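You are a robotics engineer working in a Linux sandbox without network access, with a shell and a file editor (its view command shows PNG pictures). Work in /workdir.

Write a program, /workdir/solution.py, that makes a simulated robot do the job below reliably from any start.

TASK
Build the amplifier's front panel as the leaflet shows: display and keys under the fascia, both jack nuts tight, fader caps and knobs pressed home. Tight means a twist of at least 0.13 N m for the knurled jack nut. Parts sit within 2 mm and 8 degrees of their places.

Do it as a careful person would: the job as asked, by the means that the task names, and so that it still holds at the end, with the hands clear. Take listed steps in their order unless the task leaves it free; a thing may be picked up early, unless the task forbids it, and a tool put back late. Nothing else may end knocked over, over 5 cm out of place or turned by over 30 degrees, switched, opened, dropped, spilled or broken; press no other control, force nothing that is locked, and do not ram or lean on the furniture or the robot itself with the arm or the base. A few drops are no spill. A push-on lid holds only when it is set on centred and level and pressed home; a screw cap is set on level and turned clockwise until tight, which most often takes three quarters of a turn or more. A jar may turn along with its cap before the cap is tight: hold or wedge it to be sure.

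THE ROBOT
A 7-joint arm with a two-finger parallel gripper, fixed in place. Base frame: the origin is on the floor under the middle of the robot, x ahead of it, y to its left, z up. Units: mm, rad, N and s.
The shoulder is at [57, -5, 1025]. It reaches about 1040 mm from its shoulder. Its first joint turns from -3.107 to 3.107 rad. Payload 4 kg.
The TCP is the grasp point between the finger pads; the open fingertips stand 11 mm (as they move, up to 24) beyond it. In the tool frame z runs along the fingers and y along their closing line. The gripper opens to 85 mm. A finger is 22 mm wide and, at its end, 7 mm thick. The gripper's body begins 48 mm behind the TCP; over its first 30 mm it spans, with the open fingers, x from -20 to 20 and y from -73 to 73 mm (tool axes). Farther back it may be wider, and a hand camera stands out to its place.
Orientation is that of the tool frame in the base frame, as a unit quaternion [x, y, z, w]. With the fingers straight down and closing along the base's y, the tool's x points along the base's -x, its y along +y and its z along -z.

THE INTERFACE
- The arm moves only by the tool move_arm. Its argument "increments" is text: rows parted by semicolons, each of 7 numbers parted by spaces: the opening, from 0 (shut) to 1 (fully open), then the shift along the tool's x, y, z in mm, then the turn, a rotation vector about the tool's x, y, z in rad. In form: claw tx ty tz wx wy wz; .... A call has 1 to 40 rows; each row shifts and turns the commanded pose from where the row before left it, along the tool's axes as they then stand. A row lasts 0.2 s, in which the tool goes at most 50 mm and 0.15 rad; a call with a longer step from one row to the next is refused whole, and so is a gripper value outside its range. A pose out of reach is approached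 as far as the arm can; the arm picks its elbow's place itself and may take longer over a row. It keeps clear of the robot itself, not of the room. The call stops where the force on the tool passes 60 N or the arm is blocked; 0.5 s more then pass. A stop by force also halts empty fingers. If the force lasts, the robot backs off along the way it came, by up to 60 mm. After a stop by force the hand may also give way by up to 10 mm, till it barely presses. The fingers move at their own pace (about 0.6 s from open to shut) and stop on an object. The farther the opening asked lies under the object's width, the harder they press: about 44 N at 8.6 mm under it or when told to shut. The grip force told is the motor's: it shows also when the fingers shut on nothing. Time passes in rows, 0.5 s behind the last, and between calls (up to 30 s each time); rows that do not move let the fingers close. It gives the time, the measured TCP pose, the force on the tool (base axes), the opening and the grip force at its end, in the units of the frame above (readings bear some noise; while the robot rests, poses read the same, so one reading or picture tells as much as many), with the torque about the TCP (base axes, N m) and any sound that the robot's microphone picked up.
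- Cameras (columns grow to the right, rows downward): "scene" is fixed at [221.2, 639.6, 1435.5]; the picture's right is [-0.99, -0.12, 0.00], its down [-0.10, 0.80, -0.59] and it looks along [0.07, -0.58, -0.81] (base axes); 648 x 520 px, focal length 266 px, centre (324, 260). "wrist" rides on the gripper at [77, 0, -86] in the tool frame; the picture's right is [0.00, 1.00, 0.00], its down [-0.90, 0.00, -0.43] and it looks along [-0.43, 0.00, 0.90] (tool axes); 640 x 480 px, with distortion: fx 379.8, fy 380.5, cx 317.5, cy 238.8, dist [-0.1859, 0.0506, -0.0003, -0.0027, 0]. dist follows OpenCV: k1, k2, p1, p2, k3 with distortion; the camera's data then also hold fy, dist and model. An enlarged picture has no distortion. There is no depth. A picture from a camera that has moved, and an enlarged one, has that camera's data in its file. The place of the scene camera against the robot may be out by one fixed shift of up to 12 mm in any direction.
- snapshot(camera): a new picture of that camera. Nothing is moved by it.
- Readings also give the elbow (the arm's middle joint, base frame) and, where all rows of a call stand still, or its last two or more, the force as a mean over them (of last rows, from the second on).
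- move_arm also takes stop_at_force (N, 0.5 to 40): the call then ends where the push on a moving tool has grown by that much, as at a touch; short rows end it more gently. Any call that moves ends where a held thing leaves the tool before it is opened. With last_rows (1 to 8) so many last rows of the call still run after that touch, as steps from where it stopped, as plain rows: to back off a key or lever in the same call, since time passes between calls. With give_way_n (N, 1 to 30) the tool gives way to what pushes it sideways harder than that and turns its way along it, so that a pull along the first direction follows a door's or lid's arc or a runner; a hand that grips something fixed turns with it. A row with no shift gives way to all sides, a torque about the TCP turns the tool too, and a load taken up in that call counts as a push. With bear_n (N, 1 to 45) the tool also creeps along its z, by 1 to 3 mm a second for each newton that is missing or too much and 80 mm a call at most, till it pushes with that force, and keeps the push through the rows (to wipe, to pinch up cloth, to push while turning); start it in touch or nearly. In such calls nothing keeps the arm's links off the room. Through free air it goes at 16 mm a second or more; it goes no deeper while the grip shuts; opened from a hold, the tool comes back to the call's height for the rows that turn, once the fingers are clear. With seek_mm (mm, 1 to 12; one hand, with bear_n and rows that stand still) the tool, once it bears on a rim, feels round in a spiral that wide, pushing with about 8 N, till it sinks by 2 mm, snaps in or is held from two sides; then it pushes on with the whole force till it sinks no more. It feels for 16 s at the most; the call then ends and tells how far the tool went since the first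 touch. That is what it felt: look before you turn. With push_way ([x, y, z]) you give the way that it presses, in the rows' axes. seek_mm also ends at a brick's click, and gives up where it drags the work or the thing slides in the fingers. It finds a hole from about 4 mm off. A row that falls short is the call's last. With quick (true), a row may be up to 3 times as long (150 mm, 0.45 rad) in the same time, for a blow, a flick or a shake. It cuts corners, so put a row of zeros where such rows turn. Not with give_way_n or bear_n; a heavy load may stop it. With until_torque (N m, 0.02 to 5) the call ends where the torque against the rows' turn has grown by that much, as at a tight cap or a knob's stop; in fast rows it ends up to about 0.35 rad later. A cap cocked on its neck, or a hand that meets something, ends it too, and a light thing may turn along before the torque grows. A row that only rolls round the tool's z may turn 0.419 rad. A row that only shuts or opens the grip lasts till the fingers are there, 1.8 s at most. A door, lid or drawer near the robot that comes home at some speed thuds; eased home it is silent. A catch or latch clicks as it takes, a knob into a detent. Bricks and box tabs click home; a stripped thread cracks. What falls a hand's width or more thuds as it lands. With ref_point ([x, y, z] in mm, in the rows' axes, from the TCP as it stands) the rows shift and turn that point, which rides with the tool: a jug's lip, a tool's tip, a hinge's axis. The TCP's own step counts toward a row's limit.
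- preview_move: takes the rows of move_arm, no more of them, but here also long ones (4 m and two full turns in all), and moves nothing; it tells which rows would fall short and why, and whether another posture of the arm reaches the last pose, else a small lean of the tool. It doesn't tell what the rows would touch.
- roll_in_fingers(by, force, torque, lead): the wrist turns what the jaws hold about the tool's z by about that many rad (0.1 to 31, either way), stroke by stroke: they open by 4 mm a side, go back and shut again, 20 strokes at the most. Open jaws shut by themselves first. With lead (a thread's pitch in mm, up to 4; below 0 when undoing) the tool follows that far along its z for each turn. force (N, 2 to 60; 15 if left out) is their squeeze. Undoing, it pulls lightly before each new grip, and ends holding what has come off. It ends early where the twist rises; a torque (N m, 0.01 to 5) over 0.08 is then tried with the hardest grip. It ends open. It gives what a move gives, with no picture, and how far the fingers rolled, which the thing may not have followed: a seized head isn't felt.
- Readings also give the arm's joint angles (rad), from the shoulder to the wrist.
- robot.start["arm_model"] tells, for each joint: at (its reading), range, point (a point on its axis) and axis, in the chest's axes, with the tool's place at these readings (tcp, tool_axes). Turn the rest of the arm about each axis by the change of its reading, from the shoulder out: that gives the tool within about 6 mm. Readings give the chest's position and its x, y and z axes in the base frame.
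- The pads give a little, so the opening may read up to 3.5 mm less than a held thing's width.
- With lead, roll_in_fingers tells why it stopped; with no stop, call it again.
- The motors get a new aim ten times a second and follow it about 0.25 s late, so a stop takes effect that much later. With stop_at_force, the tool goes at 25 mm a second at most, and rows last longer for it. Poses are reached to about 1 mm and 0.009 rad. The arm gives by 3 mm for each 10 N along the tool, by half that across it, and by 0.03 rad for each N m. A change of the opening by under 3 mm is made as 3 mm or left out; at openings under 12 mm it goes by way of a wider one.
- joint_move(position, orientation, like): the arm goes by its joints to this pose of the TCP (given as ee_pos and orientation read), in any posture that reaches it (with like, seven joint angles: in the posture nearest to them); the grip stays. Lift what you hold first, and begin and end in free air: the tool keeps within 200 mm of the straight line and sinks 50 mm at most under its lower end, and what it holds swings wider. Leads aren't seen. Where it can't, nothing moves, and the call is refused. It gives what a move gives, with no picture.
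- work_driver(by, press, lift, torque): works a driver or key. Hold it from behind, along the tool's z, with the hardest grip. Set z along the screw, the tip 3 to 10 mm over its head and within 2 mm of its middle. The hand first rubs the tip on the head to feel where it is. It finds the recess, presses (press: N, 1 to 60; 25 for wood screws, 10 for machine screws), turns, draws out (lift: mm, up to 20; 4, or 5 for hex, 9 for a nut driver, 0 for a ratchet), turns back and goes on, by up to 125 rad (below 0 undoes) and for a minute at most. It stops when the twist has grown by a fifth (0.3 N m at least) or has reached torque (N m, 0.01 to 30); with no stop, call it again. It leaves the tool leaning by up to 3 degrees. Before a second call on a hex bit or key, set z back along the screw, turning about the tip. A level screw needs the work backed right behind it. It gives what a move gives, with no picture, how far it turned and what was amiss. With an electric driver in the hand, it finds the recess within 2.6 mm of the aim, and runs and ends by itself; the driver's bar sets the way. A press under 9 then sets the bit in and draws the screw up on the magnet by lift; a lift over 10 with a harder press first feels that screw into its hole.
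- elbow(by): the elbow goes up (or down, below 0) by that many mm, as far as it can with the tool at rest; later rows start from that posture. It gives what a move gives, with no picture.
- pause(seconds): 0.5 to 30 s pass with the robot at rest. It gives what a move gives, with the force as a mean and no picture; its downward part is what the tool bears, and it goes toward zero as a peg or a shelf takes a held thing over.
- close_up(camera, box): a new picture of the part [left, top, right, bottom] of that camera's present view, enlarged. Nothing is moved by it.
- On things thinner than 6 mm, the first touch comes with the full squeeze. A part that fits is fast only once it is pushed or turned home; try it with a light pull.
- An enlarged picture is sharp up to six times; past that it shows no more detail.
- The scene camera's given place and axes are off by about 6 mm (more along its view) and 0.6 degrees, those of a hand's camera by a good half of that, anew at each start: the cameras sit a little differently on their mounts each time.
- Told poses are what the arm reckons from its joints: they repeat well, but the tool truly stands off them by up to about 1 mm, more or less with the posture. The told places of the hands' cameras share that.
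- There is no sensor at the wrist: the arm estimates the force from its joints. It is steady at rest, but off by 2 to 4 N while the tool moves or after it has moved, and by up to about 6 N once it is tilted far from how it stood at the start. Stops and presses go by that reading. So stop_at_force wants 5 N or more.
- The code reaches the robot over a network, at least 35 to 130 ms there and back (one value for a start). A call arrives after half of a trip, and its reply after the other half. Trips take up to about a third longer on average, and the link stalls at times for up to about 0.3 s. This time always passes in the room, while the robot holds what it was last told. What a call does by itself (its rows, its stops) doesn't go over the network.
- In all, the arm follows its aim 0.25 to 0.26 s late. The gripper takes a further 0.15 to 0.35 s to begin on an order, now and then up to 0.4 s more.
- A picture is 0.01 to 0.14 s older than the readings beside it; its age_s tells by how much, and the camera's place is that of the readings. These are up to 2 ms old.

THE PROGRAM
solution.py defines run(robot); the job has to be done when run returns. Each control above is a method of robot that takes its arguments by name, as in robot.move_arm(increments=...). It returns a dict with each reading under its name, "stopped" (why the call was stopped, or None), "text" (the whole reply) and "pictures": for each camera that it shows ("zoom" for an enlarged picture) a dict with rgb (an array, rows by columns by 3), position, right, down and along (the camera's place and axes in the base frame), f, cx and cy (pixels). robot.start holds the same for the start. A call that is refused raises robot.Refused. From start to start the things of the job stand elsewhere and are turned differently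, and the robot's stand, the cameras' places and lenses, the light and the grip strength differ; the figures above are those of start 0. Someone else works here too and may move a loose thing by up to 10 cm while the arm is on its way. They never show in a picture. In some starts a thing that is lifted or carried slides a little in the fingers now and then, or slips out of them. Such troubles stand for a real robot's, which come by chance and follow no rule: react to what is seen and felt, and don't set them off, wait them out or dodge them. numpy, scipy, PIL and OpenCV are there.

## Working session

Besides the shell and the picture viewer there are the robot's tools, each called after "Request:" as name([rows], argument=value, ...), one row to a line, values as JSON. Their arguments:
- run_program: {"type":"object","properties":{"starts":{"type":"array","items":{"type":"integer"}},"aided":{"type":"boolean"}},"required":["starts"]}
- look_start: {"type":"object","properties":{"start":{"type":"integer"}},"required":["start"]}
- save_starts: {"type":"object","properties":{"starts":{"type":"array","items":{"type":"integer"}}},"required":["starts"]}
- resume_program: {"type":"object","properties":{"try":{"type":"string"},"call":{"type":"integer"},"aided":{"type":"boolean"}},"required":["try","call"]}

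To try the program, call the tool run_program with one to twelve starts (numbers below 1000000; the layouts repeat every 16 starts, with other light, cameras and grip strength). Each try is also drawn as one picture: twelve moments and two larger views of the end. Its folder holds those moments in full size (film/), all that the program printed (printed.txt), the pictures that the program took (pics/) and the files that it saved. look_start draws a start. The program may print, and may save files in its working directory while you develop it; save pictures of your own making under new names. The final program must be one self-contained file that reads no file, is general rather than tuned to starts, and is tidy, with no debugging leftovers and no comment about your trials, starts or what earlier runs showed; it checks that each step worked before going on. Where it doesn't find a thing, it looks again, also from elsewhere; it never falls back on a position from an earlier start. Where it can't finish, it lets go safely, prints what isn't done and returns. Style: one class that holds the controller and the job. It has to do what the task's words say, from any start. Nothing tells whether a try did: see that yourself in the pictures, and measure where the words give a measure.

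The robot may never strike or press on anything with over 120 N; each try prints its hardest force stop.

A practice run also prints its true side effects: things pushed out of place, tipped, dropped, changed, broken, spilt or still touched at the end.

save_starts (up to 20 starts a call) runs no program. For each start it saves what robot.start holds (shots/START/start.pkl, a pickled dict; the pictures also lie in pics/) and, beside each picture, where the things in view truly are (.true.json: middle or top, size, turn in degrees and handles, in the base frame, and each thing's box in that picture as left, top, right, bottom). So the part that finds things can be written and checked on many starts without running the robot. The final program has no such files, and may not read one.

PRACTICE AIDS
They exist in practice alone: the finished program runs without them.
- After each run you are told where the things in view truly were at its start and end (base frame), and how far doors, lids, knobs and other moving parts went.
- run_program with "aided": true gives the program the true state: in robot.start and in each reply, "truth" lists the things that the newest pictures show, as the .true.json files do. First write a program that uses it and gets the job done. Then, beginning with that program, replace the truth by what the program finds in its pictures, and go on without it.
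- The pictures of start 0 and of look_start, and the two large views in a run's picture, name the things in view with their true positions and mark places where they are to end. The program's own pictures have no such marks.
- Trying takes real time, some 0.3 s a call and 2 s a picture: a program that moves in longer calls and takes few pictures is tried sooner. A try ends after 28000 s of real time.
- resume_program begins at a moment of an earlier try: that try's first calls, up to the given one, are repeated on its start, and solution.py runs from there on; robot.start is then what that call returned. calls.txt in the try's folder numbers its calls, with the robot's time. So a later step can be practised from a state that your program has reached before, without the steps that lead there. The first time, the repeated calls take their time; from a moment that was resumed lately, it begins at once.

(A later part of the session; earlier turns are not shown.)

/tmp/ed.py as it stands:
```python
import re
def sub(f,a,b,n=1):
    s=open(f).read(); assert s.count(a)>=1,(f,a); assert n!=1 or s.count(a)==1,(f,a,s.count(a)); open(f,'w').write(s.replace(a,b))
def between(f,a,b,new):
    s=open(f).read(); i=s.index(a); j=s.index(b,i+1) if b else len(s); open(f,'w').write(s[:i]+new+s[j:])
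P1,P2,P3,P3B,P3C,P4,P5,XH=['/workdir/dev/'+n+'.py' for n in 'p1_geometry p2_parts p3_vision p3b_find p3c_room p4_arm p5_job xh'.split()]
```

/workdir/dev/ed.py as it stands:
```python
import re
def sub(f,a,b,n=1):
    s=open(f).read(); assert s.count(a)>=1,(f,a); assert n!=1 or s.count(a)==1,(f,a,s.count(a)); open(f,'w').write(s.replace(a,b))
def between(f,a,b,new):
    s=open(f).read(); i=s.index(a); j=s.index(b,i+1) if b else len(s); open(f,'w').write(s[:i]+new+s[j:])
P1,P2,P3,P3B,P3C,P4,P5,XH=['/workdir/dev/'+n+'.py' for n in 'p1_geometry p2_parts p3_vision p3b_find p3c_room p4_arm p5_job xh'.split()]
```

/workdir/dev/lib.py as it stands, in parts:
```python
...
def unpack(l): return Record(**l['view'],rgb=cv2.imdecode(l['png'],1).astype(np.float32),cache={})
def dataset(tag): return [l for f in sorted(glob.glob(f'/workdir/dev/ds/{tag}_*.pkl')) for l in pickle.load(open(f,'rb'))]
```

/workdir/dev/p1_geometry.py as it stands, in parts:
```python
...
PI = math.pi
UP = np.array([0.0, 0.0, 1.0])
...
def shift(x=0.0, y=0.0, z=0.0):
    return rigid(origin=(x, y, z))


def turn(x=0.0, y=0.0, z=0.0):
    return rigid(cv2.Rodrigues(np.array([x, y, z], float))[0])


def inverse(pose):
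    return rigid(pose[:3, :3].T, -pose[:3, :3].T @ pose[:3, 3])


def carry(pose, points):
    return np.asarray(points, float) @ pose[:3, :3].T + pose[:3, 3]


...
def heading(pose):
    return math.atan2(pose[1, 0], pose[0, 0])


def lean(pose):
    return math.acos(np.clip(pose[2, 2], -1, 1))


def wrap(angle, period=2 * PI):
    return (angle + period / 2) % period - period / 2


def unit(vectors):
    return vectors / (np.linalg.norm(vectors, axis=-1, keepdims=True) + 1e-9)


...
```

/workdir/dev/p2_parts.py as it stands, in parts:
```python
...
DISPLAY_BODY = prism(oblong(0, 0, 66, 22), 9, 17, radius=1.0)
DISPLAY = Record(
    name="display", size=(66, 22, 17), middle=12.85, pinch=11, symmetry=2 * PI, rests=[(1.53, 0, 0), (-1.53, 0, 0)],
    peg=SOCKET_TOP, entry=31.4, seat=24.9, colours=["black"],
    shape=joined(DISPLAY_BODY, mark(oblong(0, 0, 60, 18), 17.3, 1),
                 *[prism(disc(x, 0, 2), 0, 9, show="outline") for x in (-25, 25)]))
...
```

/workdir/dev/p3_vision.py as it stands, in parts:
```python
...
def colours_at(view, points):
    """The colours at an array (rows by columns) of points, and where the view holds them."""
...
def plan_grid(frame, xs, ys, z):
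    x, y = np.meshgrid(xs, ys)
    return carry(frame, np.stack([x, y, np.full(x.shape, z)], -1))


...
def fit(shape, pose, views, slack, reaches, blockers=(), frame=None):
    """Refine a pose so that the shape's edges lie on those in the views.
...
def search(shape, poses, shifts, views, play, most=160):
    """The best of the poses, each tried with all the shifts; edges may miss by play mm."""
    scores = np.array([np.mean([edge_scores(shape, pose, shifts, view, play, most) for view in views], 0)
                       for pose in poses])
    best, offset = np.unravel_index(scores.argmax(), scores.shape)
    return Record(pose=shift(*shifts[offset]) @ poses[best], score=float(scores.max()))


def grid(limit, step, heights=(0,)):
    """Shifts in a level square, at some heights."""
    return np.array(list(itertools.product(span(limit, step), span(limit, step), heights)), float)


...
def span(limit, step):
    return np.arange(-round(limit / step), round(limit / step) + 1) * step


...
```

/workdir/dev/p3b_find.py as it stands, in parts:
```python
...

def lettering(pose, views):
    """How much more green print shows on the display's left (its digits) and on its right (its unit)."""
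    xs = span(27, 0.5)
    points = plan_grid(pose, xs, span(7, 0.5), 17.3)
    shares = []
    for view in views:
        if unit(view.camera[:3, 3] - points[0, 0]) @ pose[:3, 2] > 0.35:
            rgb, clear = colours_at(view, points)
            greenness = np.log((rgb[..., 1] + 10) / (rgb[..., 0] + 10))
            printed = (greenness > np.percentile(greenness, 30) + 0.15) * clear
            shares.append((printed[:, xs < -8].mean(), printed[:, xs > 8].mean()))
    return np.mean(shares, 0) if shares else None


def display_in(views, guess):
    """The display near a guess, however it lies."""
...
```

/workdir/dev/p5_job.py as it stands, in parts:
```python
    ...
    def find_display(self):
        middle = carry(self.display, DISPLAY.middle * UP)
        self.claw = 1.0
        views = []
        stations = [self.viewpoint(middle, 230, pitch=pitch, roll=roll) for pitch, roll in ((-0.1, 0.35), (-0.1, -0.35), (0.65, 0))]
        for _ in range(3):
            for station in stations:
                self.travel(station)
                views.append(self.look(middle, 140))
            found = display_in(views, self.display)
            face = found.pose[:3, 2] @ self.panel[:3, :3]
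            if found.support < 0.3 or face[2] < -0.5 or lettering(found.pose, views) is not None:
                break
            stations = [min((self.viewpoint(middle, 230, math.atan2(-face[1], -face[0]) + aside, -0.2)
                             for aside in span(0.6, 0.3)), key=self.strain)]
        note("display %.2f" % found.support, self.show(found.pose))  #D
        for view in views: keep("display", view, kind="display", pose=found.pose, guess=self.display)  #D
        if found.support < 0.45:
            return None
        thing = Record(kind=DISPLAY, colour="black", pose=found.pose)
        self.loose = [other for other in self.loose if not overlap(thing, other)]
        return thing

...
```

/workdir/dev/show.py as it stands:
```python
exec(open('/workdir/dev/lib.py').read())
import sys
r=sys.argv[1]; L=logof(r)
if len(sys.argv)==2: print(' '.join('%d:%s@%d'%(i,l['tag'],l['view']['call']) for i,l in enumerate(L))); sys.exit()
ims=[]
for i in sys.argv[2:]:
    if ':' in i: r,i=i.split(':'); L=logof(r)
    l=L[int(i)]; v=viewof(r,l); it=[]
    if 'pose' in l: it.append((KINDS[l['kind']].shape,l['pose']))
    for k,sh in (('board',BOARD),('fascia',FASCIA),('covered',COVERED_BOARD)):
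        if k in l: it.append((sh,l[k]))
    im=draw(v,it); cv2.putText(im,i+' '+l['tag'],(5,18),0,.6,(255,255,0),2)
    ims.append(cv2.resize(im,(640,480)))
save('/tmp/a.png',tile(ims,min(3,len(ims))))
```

View /tmp/a.png

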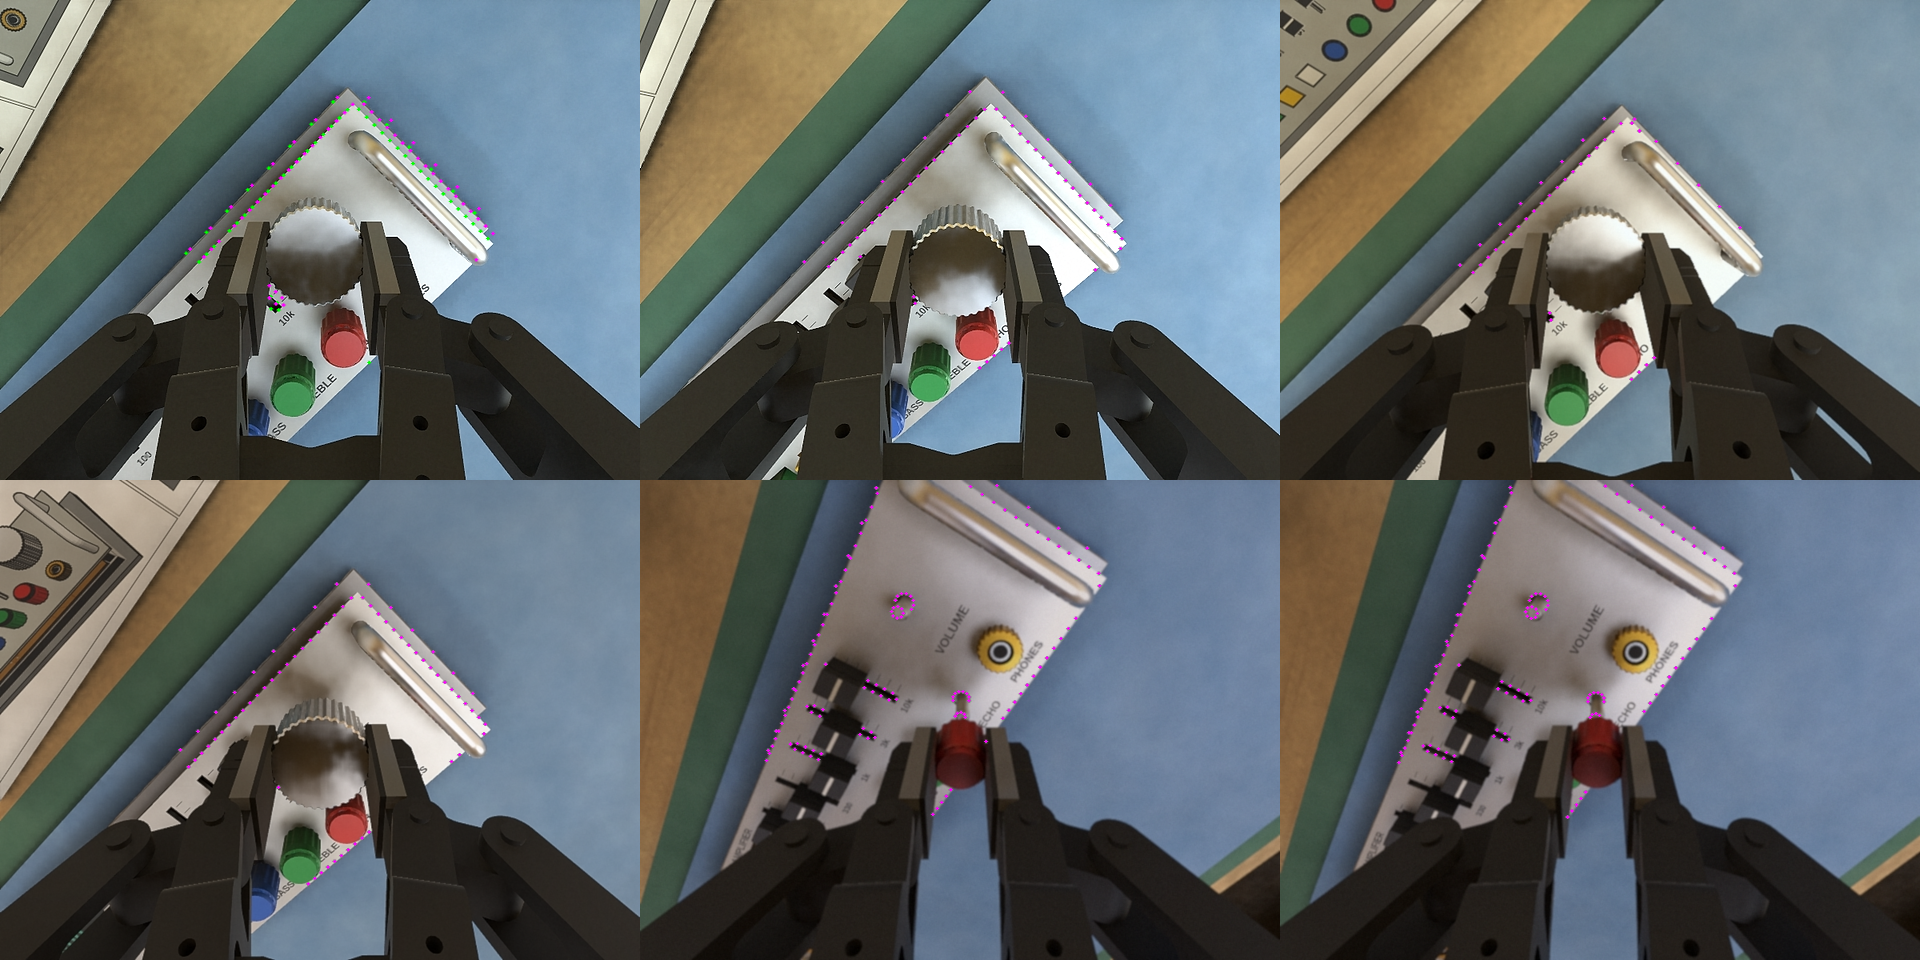

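```bash
cd /workdir && sed -n '/== 0/,/== 1 /p' runs/022_start61/notes.txt | grep -v "push\|^stock" | cut -c1-200; sed -n '/== 6/,/== 7 /p' runs/022_start61/notes.txt | grep -v "push\|^stock" | cut -c1-200; python dev/show.py 022_start61 | cut -c1-900
```

```text
== 0 display call 28 log 6 t 46.3 cpu 7
display 0.81 [-262.86 -271.38   -3.17  -12.8    22.24  -67.7 ]
  plan 2.49 66 lean 0.42 0.00 roll 0.01 0.21 tip [ -0. -11.   9.] to [-74.   22.   28.4]
  take 0.84 [-0.65  0.07 -0.01]
  grip 66.0 [-0.21  0.   -0.74 -0.   -1.57 -0.  ] [0.3, 0.2, 0.7]
  ** call 44 move_arm stopped in row 9: the held thing left the tool; the commanded pose is now the measured one heard: thud w 14.8 [406.5, 275.1, 872.6]
display 0.10 [-255.47 -287.82  -19.09   20.4    17.21  -85.52]
fascia 0.63 [  -0.95 -128.31    1.66    0.22    0.3    -0.13]
display 0.51 [-184.79 -148.57   10.53   64.01   70.83   74.27]
  no plan
  plan 2.17 66 lean 0.12 0.72 roll 1.96 -0.70 tip [-0.   -1.97 12.18] to [ 167.09 -226.08    0.65]
  take 0.45 [-0.08  0.59 -0.  ]
  grip 66.0 [-0.08 -0.   -0.61 -0.    1.89  0.  ] [1.6, 0.0, -0.2]
  held 0.37/44 0.37/44 0.58/68 [ 0.19 -0.    0.2   2.38  0.81 -1.55]
  posture [-0.57  0.18 -0.83 -0.02  0.89 -0.36 -0.8 ]
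display 0.76 [ 166.91 -224.01   19.26  -46.49  172.82   -2.84]
  no plan
  plan 3.81 66 lean 0.92 0.65 roll 2.61 -0.25 tip [0.   3.44 9.  ] to [-150.47 -230.35   10.62]
  take 0.86 [-0.05 -0.   -0.  ]
  grip 66.0 [ 0.71 -0.   -0.1   0.   -4.43 -0.  ] [0.0, -1.5, 0.7]
  held 0.72/88 0.71/87 0.74/89 [ 0.58  0.09  0.62  3.42  9.33 -3.55]
display 0.65 [-150.76 -228.13   13.07   51.47  -87.35  -91.95]
  no plan
  plan 2.16 66 lean 0.30 0.54 roll -2.50 0.49 tip [-0.   -1.88 11.53] to [-166.17 -226.      0.65]
  take 0.45 [-0.24 -0.45 -0.01]
  grip 66.0 [-0.13 -0.   -0.36 -0.    2.5  -0.  ] [0.3, 2.2, 3.7]
  held 0.51/62 0.51/62 0.67/81 [ 0.13  0.04  0.11 -7.5  -1.56  9.73]
display 0.51 [-160.16 -226.27   -3.73    8.37    7.98   89.82]
  plan 1.05 22 lean 0.18 0.00 roll 0.60 -1.37 tip [0. 0. 9.] to [-74.   22.   28.4]
  take 0.40 [-0.32  0.14  0.  ]
display 0.72 [-164.33 -226.11    1.44   28.89   29.18   86.72]
  plan 4.21 66 lean 0.73 0.09 roll 2.75 0.23 tip [ 0.    0.   11.01] to [-74.   22.   28.4]
  take 0.83 [-0.02  0.85 -0.02]
  grip 66.0 [-0.21  0.   -0.13  0.   -1.06  0.  ] [2.2, -0.9, 2.9]
  held 0.67/93 0.67/92 0.65/90 [ 0.08  0.35  0.71  1.09  8.56 -3.36]
  panel 0.91 154 [ 0.43  0.33  0.22  0.02 -1.21 -1.04]
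  panel 0.81 120 [ 0.22  0.08  0.14  0.12  0.39 -0.31]
  check 0.75 [ 0.09 -0.1   4.56  3.24 -0.4  -3.48]
  panel 0.80 119 [ 0.22  0.14  0.11  0.14  0.34 -0.33]
  check 0.72 [ 0.1  -0.06  0.18  0.83  1.02  0.25]
== 1 blue key call 190 log 48 t 321.8 cpu 49
== 6 fascia call 327 log 85 t 490.0 cpu 56
  plan 0.02 8 lean 0.01 0.00 roll 0.12 0.09 tip [-150.  -26.    9.] to [ 0.   0.  35.8]
  panel 0.90 116 [-0.76  0.68  0.13 -0.21 -0.27  1.32]
  fascia 0.99 271 [-0.71  0.22 -0.66 -0.61 -0.2   2.77]
  grip 7.6 [-0.4   0.    0.44 -0.   -1.79  0.  ] [-0.7, -0.4, 2.1]
  fascia 1.00 176 [-0.17  1.4  -1.61 -3.93  2.19 14.1 ]
  ** call 340 move_arm stopped in row 17: the held thing left the tool; the commanded pose is now the measured one w 0.0 [460.7, 285.3, 861.7]
  seated 0.57 [  1.77  -0.77  -4.37 -16.65  -0.73   3.91]
fascia 0.63 [   0.06 -105.52    0.14   -0.23   -0.36   -0.21]
  plan 0.02 8 lean 0.01 0.00 roll 0.09 0.09 tip [-150.  -26.    9.] to [ 0.   0.  35.8]
  panel 0.91 113 [ 0.33  0.38  0.32 -0.18 -0.2   0.07]
  fascia 1.00 270 [-1.22  1.2   0.87  0.91  0.42  2.17]
  grip 7.6 [ 0.69  0.   -0.35  0.    0.49 -0.  ] [-0.1, -0.6, 0.2]
  fascia 1.00 174 [-0.16  2.16  0.44  5.52  2.09 13.12]
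  fascia 1.00 175 [-0.05  0.23 -0.21  0.27  1.98  1.4 ]
  fascia 0.97 170 [-0.08  0.09  0.01  0.51  1.3   0.18]
  posture [-0.31  0.06 -0.5  -0.01  0.71 -0.06 -0.58]
  seated 0.83 [ 0.42 -1.08  0.33 -3.13 -5.89 -0.65]
== 7 nut 1 call 396 log 103 t 582.5 cpu 63
0:survey@18 1:survey@20 2:survey@22 3:survey@24 4:survey@26 5:survey@28 6:display@30 7:display@32 8:display@34 9:take@36 10:display@46 11:display@48 12:display@50 13:survey@52 14:survey@54 15:survey@56 16:survey@58 17:survey@60 18:survey@62 19:display@64 20:display@66 21:display@68 22:take@70 23:held@77 24:display@87 25:display@89 26:display@94 27:take@96 28:held@105 29:display@114 30:display@116 31:display@118 32:take@120 33:held@129 34:display@137 35:display@139 36:display@141 37:take@143 38:display@145 39:display@147 40:display@149 41:take@151 42:held@160 43:panel@161 44:panel@175 45:check@175 46:panel@190 47:check@190 48:wide@192 49:close@193 50:close@194 51:take@196 52:held@202 53:panel@203 54:panel@217 55:check@217 56:wide@219 57:close@220 58:take@222 59:held@229 60:panel@230 61:panel@246 62:check@246 63:wide@248 64:close@249 65:close@250 66:take@252 67:held@258 68:panel@259 69:pan
```

```bash
cd /workdir && python dev/show.py 022_start61 19 22 23 29 32 33 34 37 41
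```

```text
(no output)
```

View /tmp/a.png

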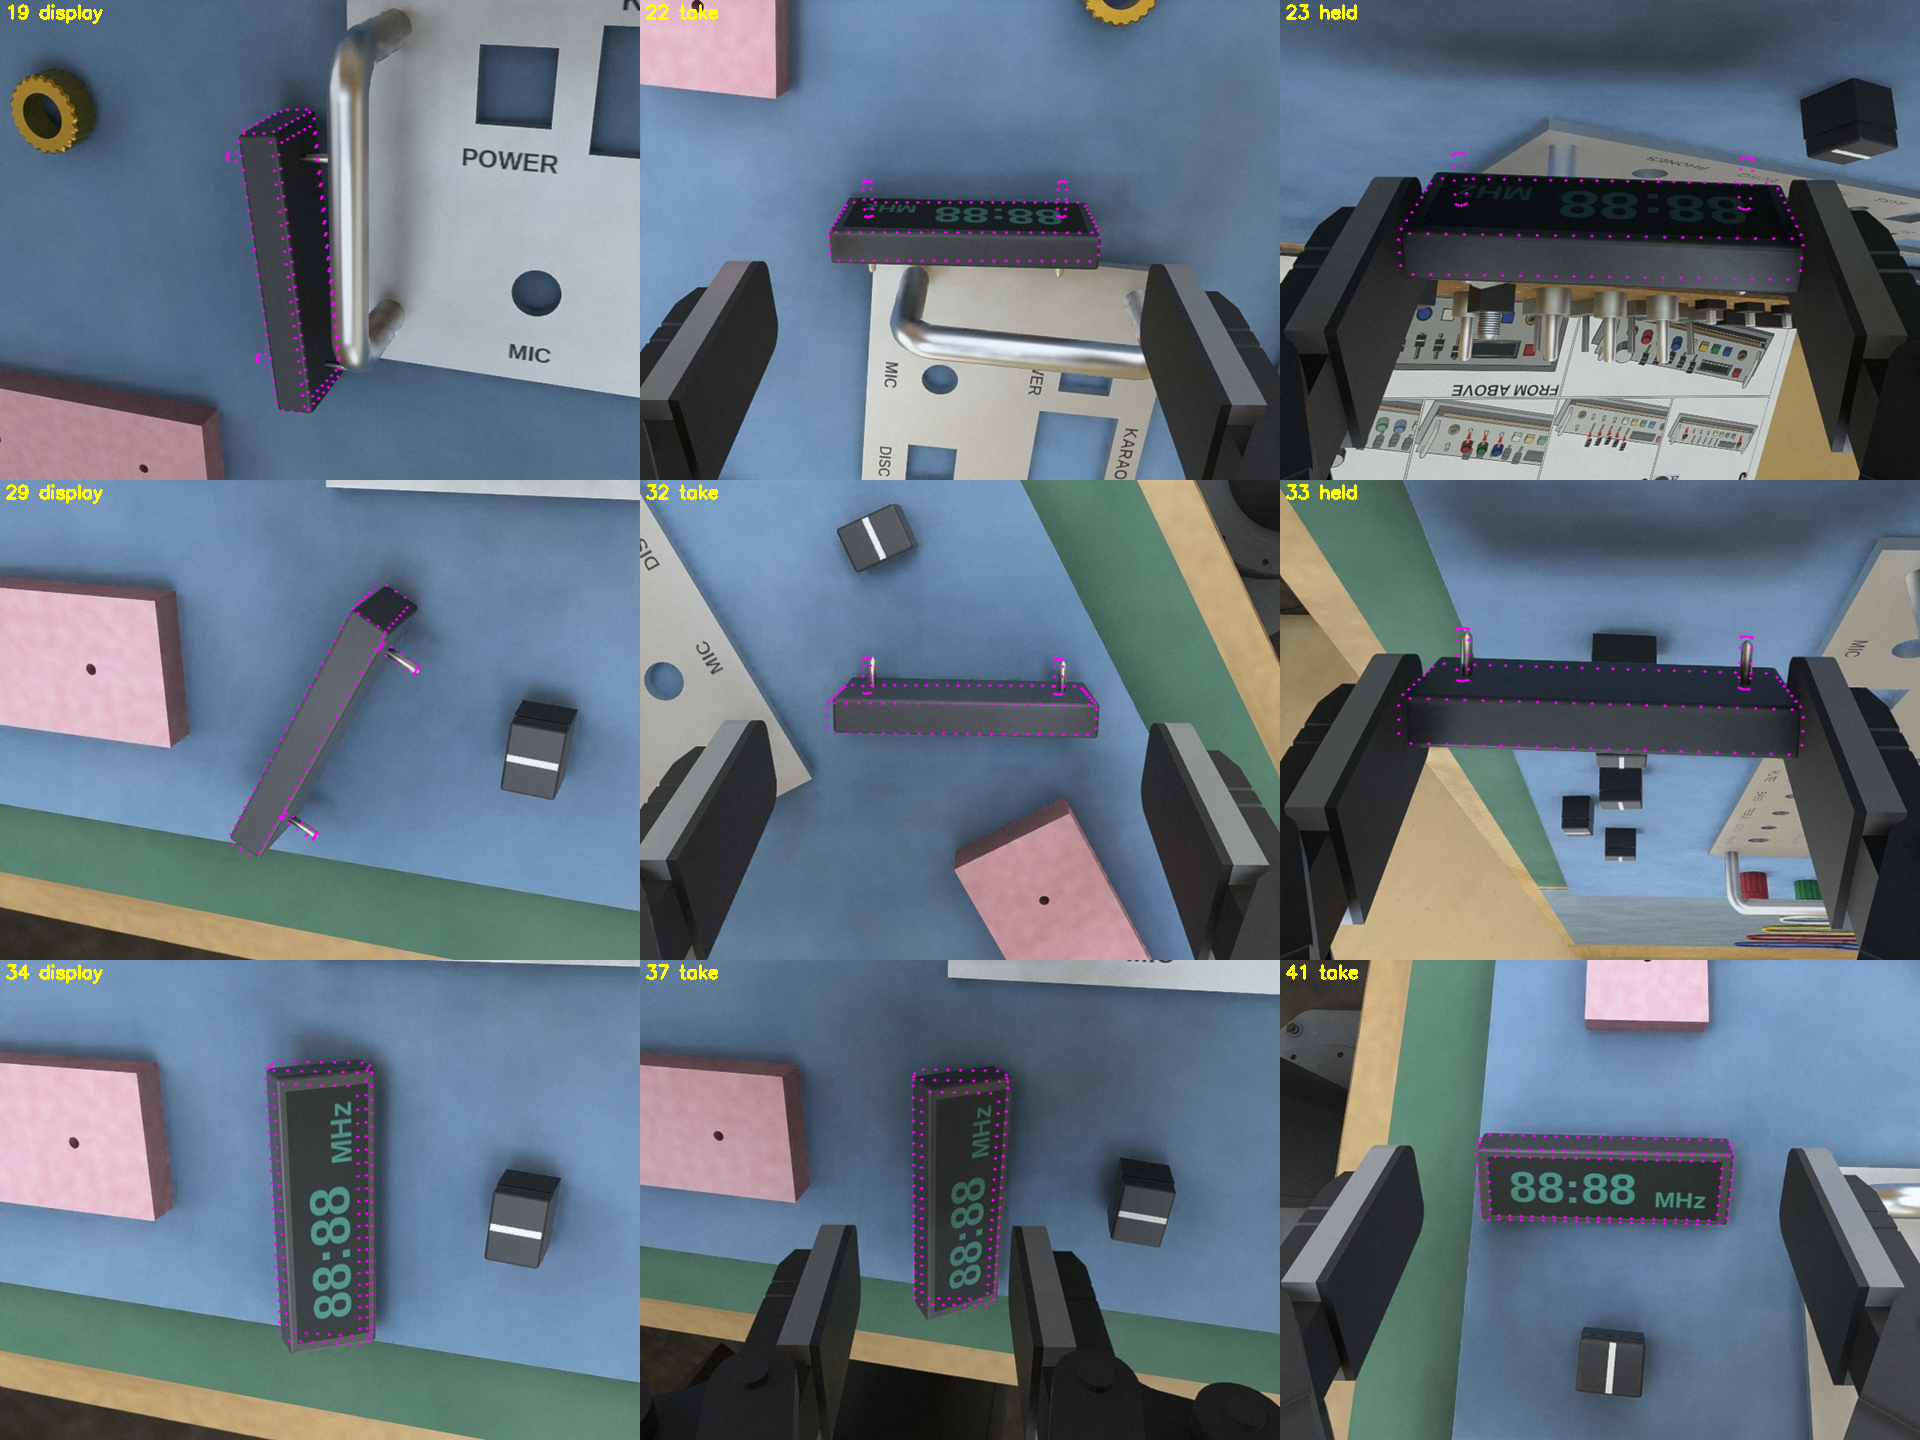

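```bash
cd /workdir && cat /tmp/harv.txt; ls dev/ds | sed 's/_start.*//' | sort | uniq -c | tr '\n' ';'; grep -l "display_in" dev/t*.py; cat > dev/t32.py <<'E'
exec(open('/workdir/dev/lib.py').read())
import multiprocessing as mp,sys
def note(*a,**k): pass
G={}
for l in dataset('display'): G.setdefault((l['run'],l['pose'].tobytes()),[]).append(l)
G=list(G.values())
def one(g):
    views=[unpack(l) for l in g]; t0=time.process_time()
    f=display_in(views,g[0]['guess'])
    T=[t for l in g for t in l['truth'] if 'display' in t['name']]
    if not T: return '%s %d no truth %.2f'%(g[0]['run'],g[0]['view']['call'],f.support)
    t=T[0]; P=f.pose
    dy=np.degrees(wrap(heading(P)-np.radians(t['yaw']))); dt=np.degrees(lean(P))-t['tilt']; dc=carry(P,8.6*UP)-t['centre']
    bad=abs(dy)>6 or abs(dt)>5 or np.abs(dc).max()>2.5
    return ('BAD ' if bad else 'low ' if f.support<0.6 else '')+'%s %d n%d sup %.2f tilt %.0f dyaw %.0f dtilt %.0f'%(g[0]['run'],g[0]['view']['call'],len(g),f.support,t['tilt'],dy,dt)+str(dc)+str(lettering(P,views))+' %.1fs'%(time.process_time()-t0)
if __name__=='__main__':
    cv2.setNumThreads(1)
    with mp.Pool(2) as p: R=p.map(one,G,1)
    print(len(R)); [print(r) for r in R if len(sys.argv)>1 or not r[0].isdigit() or 'no truth' in r]
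E
time python dev/t32.py
```

```text
     12 check_020;     11 check_022;      3 close_017;     12 close_020;     11 close_022;      3 display_016;      3 display_017;     12 display_020;     11 display_022;     11 fascia_022;      3 held_016;      3 held_017;     12 held_020;     11 held_022;     12 panel_020;     11 panel_022;     11 seated_022;     11 survey_022;     12 take_020;     11 take_022;     11 wide_022;dev/t11.py
dev/t17.py
42
BAD 020_start33 30 n3 sup 0.58 tilt 44 dyaw 0 dtilt 12[ 2.49  0.25 -0.27][0.47 0.27] 1.5s
low 020_start36 30 n3 sup 0.54 tilt 37 dyaw -0 dtilt -4[ 0.93  0.82 -0.64][0.44 0.21] 1.5s
low 022_start48 30 n3 sup 0.59 tilt 180 dyaw -1 dtilt -1[-0.09 -0.77 -0.78]None 1.5s
BAD 022_start61 46 n3 sup 0.10 tilt 90 dyaw -1 dtilt -66[-166.15  -29.72  -23.37][1.   0.32] 1.7s
BAD 022_start61 64 n3 sup 0.51 tilt 90 dyaw -180 dtilt -3[-5.86  5.27 -1.11][0. 0.] 1.7s
BAD 022_start61 87 n3 sup 0.76 tilt 180 dyaw -180 dtilt -2[ 0.17 -0.24  0.55]None 1.6s
BAD 022_start61 137 n3 sup 0.51 tilt 37 dyaw 0 dtilt -27[ 0.76 -1.78 -3.39][0.35 0.16] 1.7s
real	0m35.312s
user	1m7.042s
sys	0m1.150s
```

```bash
cd /workdir && python - <<'E'
exec(open('/workdir/dev/ed.py').read())
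src=open(P3B).read()
i=src.index('def lettering(')
src=src[:i]+'''def squareness(pose, view):
    """How squarely a view meets the upper face of a thing at this pose."""
    return unit(view.camera[:3, 3] - pose[:3, 3]) @ pose[:3, 2]


def lettering(pose, views):
    """How well green print shows on the display: much on its left (its digits), less on its right (its unit)."""
    xs = span(27, 0.5)
    points = plan_grid(pose, xs, span(7, 0.5), 17.3)
    merits = []
    for view in views:
        if squareness(pose, view) > 0.4:
            rgb, clear = colours_at(view, points)
            greenness = np.log((rgb[..., 1] + 10) / (rgb[..., 0] + 10))
            printed = (greenness > np.percentile(greenness, 30) + 0.15) * clear
            merits.append(2 * printed[:, xs < -8].mean() - printed[:, xs > 8].mean())
    return np.mean(merits or [0.0])


def display_in(views, guess):
    """The display near a guess, however it lies; where no print shows, its face is turned away."""
    centre = shift(z=DISPLAY.middle)
    tries = []
    for roll, pitch in itertools.product(np.arange(0, PI, PI / 10), span(0.4, 0.2)):
        poses = [guess @ centre @ turn(z=yaw) @ turn(y=pitch) @ turn(x=roll) @ inverse(centre) for yaw in span(0.3, 0.1)]
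        tries.append(search(DISPLAY_BODY, poses, grid(15, 3, span(9, 3)), views, 2.0, 50))
    fits = [fit(DISPLAY_BODY, rough.pose, views, (4, 4, 4, 0.2, 0.15, 0.1), (4, 3, 2, 1.5, 1))
            for rough in sorted(tries, key=lambda rough: -rough.score)[:8]]
    body = max(fits, key=lambda found: found.support).pose
    ways = [body @ centre @ turn(*flip) @ inverse(centre) for flip in ((0, 0, 0), (0, 0, PI), (PI, 0, 0), (0, PI, 0))]
    body = max(ways, key=lambda pose: lettering(pose, views) - 0.1 * max(squareness(pose, view) for view in views))
    tries = [search(DISPLAY.shape, [body @ centre @ turn(x=roll) @ inverse(centre)], grid(3, 0.75, span(3, 0.75)), views, 0.6)
             for roll in span(0.56, 0.07)]
    fits = [fit(DISPLAY.shape, rough.pose, views, (1, 1, 1, 0.1, 0.05, 0.05), (1.5, 1.5, 1, 0.8, 0.7), frame=body @ centre)
            for rough in tries]
    return max(fits, key=lambda found: found.support)
'''
open(P3B,'w').write(src)
sub(P5,"or lettering(found.pose, views) is not None:","or lettering(found.pose, views) > 0.1:")
E
time python dev/t32.py all | cut -c1-120
```

```text
42
BAD 016_start16 30 n3 sup 0.61 tilt 180 dyaw 179 dtilt -1[-0.02 -1.01  0.  ]0.0 2.0s
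016_start16 53 n3 sup 0.74 tilt 180 dyaw -1 dtilt -1[-0.27 -0.94  0.45]0.0 2.0s
016_start16 75 n3 sup 0.66 tilt 90 dyaw -1 dtilt 3[ 0.53 -0.32  0.29]0.0 2.1s
016_start20 30 n3 sup 0.71 tilt 37 dyaw -0 dtilt -1[ 0.2   0.52 -0.73]0.7129461584996976 2.1s
016_start20 56 n3 sup 0.82 tilt 37 dyaw -1 dtilt -0[-0.11  0.59 -0.31]0.7017543859649122 2.0s
016_start25 30 n3 sup 0.78 tilt 22 dyaw 0 dtilt 3[-0.67 -0.65  0.63]0.5725952813067151 2.0s
017_start16 30 n3 sup 0.64 tilt 180 dyaw -1 dtilt -1[-0.01 -0.96  0.11]0.0 2.0s
017_start25 30 n3 sup 0.79 tilt 22 dyaw 0 dtilt 3[-0.82 -0.64  0.35]0.5750151240169389 2.1s
017_start28 30 n3 sup 0.80 tilt 25 dyaw -0 dtilt 1[-0.11 -0.84  1.83]0.6010284331518451 2.1s
BAD 020_start32 30 n3 sup 0.61 tilt 180 dyaw -1 dtilt -6[ 0.83 -0.57 -0.96]0.0 2.0s
020_start32 58 n3 sup 0.71 tilt 90 dyaw -0 dtilt -1[ 0.11  0.16 -0.87]0.6261343012704175 2.0s
020_start32 83 n3 sup 0.76 tilt 37 dyaw -1 dtilt 0[ 0.48 -0.56 -0.31]0.6548699334543254 2.1s
020_start33 30 n3 sup 0.75 tilt 44 dyaw -0 dtilt -1[ 0.11 -1.45  0.78]0.7020568663036902 2.0s
020_start35 30 n3 sup 0.67 tilt 37 dyaw 0 dtilt -1[ 1.89 -0.09 -0.81]0.6300665456745312 2.1s
020_start36 30 n3 sup 0.73 tilt 37 dyaw -0 dtilt -0[ 0.77  0.49 -0.28]0.7277676950998185 2.0s
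020_start36 60 n3 sup 0.82 tilt 37 dyaw -1 dtilt 0[ 0.61 -0.61  0.45]0.661826981246219 2.0s
020_start37 30 n3 sup 0.80 tilt 0 dyaw -1 dtilt 0[ 0.21 -0.56 -0.22]0.5816696914700544 2.1s
020_start39 30 n3 sup 0.83 tilt 15 dyaw -0 dtilt -0[-0.18  0.02  0.15]0.5556563823351482 2.1s
020_start40 33 n3 sup 0.88 tilt 11 dyaw 1 dtilt -0[-0.9  -0.33  0.93]0.6442831215970962 2.0s
020_start42 33 n3 sup 0.85 tilt 0 dyaw -0 dtilt 1[ 1.23  0.18 -1.12]0.5707803992740471 2.1s
020_start44 30 n3 sup 0.73 tilt 25 dyaw -1 dtilt -0[ 0.29 -0.66 -0.6 ]0.5671506352087115 2.0s
020_start47 30 n3 sup 0.82 tilt 15 dyaw -0 dtilt 1[0.19 0.19 0.02]0.5928614640048396 2.0s
BAD 022_start48 30 n3 sup 0.59 tilt 180 dyaw -1 dtilt -8[ 0.26 -0.46 -0.28]0.0 2.0s
022_start48 61 n3 sup 0.67 tilt 90 dyaw -1 dtilt -0[ 0.25 -0.52 -1.06]0.704174228675136 2.0s
022_start48 86 n3 sup 0.73 tilt 37 dyaw -1 dtilt 1[-0.1  -0.81 -0.42]0.6470054446460981 2.1s
022_start50 30 n3 sup 0.82 tilt 11 dyaw -0 dtilt -0[-0.07  0.59 -0.25]0.6061705989110707 2.0s
022_start51 30 n3 sup 0.71 tilt 37 dyaw -0 dtilt 0[0.76 0.11 0.15]0.6739261947973382 2.1s
022_start51 56 n3 sup 0.81 tilt 37 dyaw -1 dtilt 0[ 0.74  0.65 -0.14]0.647912885662432 2.0s
022_start53 30 n3 sup 0.78 tilt 0 dyaw -0 dtilt 1[ 1.14 -1.64 -0.42]0.6001209921355112 2.1s
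022_start54 30 n3 sup 0.90 tilt 0 dyaw -0 dtilt 1[ 0.47  0.24 -0.86]0.5904416212946159 2.0s
022_start55 30 n3 sup 0.77 tilt 15 dyaw -1 dtilt 1[-0.53 -0.04 -0.36]0.5868118572292801 2.0s
022_start57 30 n3 sup 0.78 tilt 22 dyaw 0 dtilt 0[ 0.01 -0.59 -0.41]0.6355111917725348 1.9s
022_start59 30 n3 sup 0.90 tilt 0 dyaw -0 dtilt 0[-0.32 -0.3  -0.99]0.5765275257108288 1.9s
022_start61 30 n3 sup 0.82 tilt 24 dyaw 0 dtilt 0[ 0.24 -0.93  0.76]0.5837870538415003 2.1s
BAD 022_start61 46 n3 sup 0.12 tilt 90 dyaw -1 dtilt -64[-164.88  -31.46  -25.03]1.6947973381730188 2.0s
BAD 022_start61 64 n3 sup 0.69 tilt 90 dyaw -180 dtilt -1[ 0.64 -0.82 -0.37]0.0 1.9s
BAD 022_start61 87 n3 sup 0.73 tilt 180 dyaw -179 dtilt -2[ 0.25 -0.47  0.67]0.0 1.9s
022_start61 114 n3 sup 0.70 tilt 90 dyaw 0 dtilt -3[ 0.46 -0.89 -0.1 ]0.6851179673321234 2.0s
022_start61 137 n3 sup 0.76 tilt 37 dyaw 0 dtilt 0[ 0.61 -1.17 -0.29]0.6439806412583182 2.2s
022_start61 145 n3 sup 0.73 tilt 37 dyaw 0 dtilt -0[ 0.46 -1.3  -0.25]0.6491228070175438 2.1s
022_start62 30 n3 sup 0.81 tilt 13 dyaw -0 dtilt -0[-0.4  -0.44 -0.47]0.6364186327888687 2.1s
022_start63 30 n3 sup 0.84 tilt 15 dyaw -0 dtilt 1[ 0.01  0.77 -0.34]0.6209921355111918 2.0s
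real	0m44.124s
user	1m25.751s
sys	0m1.215s
```

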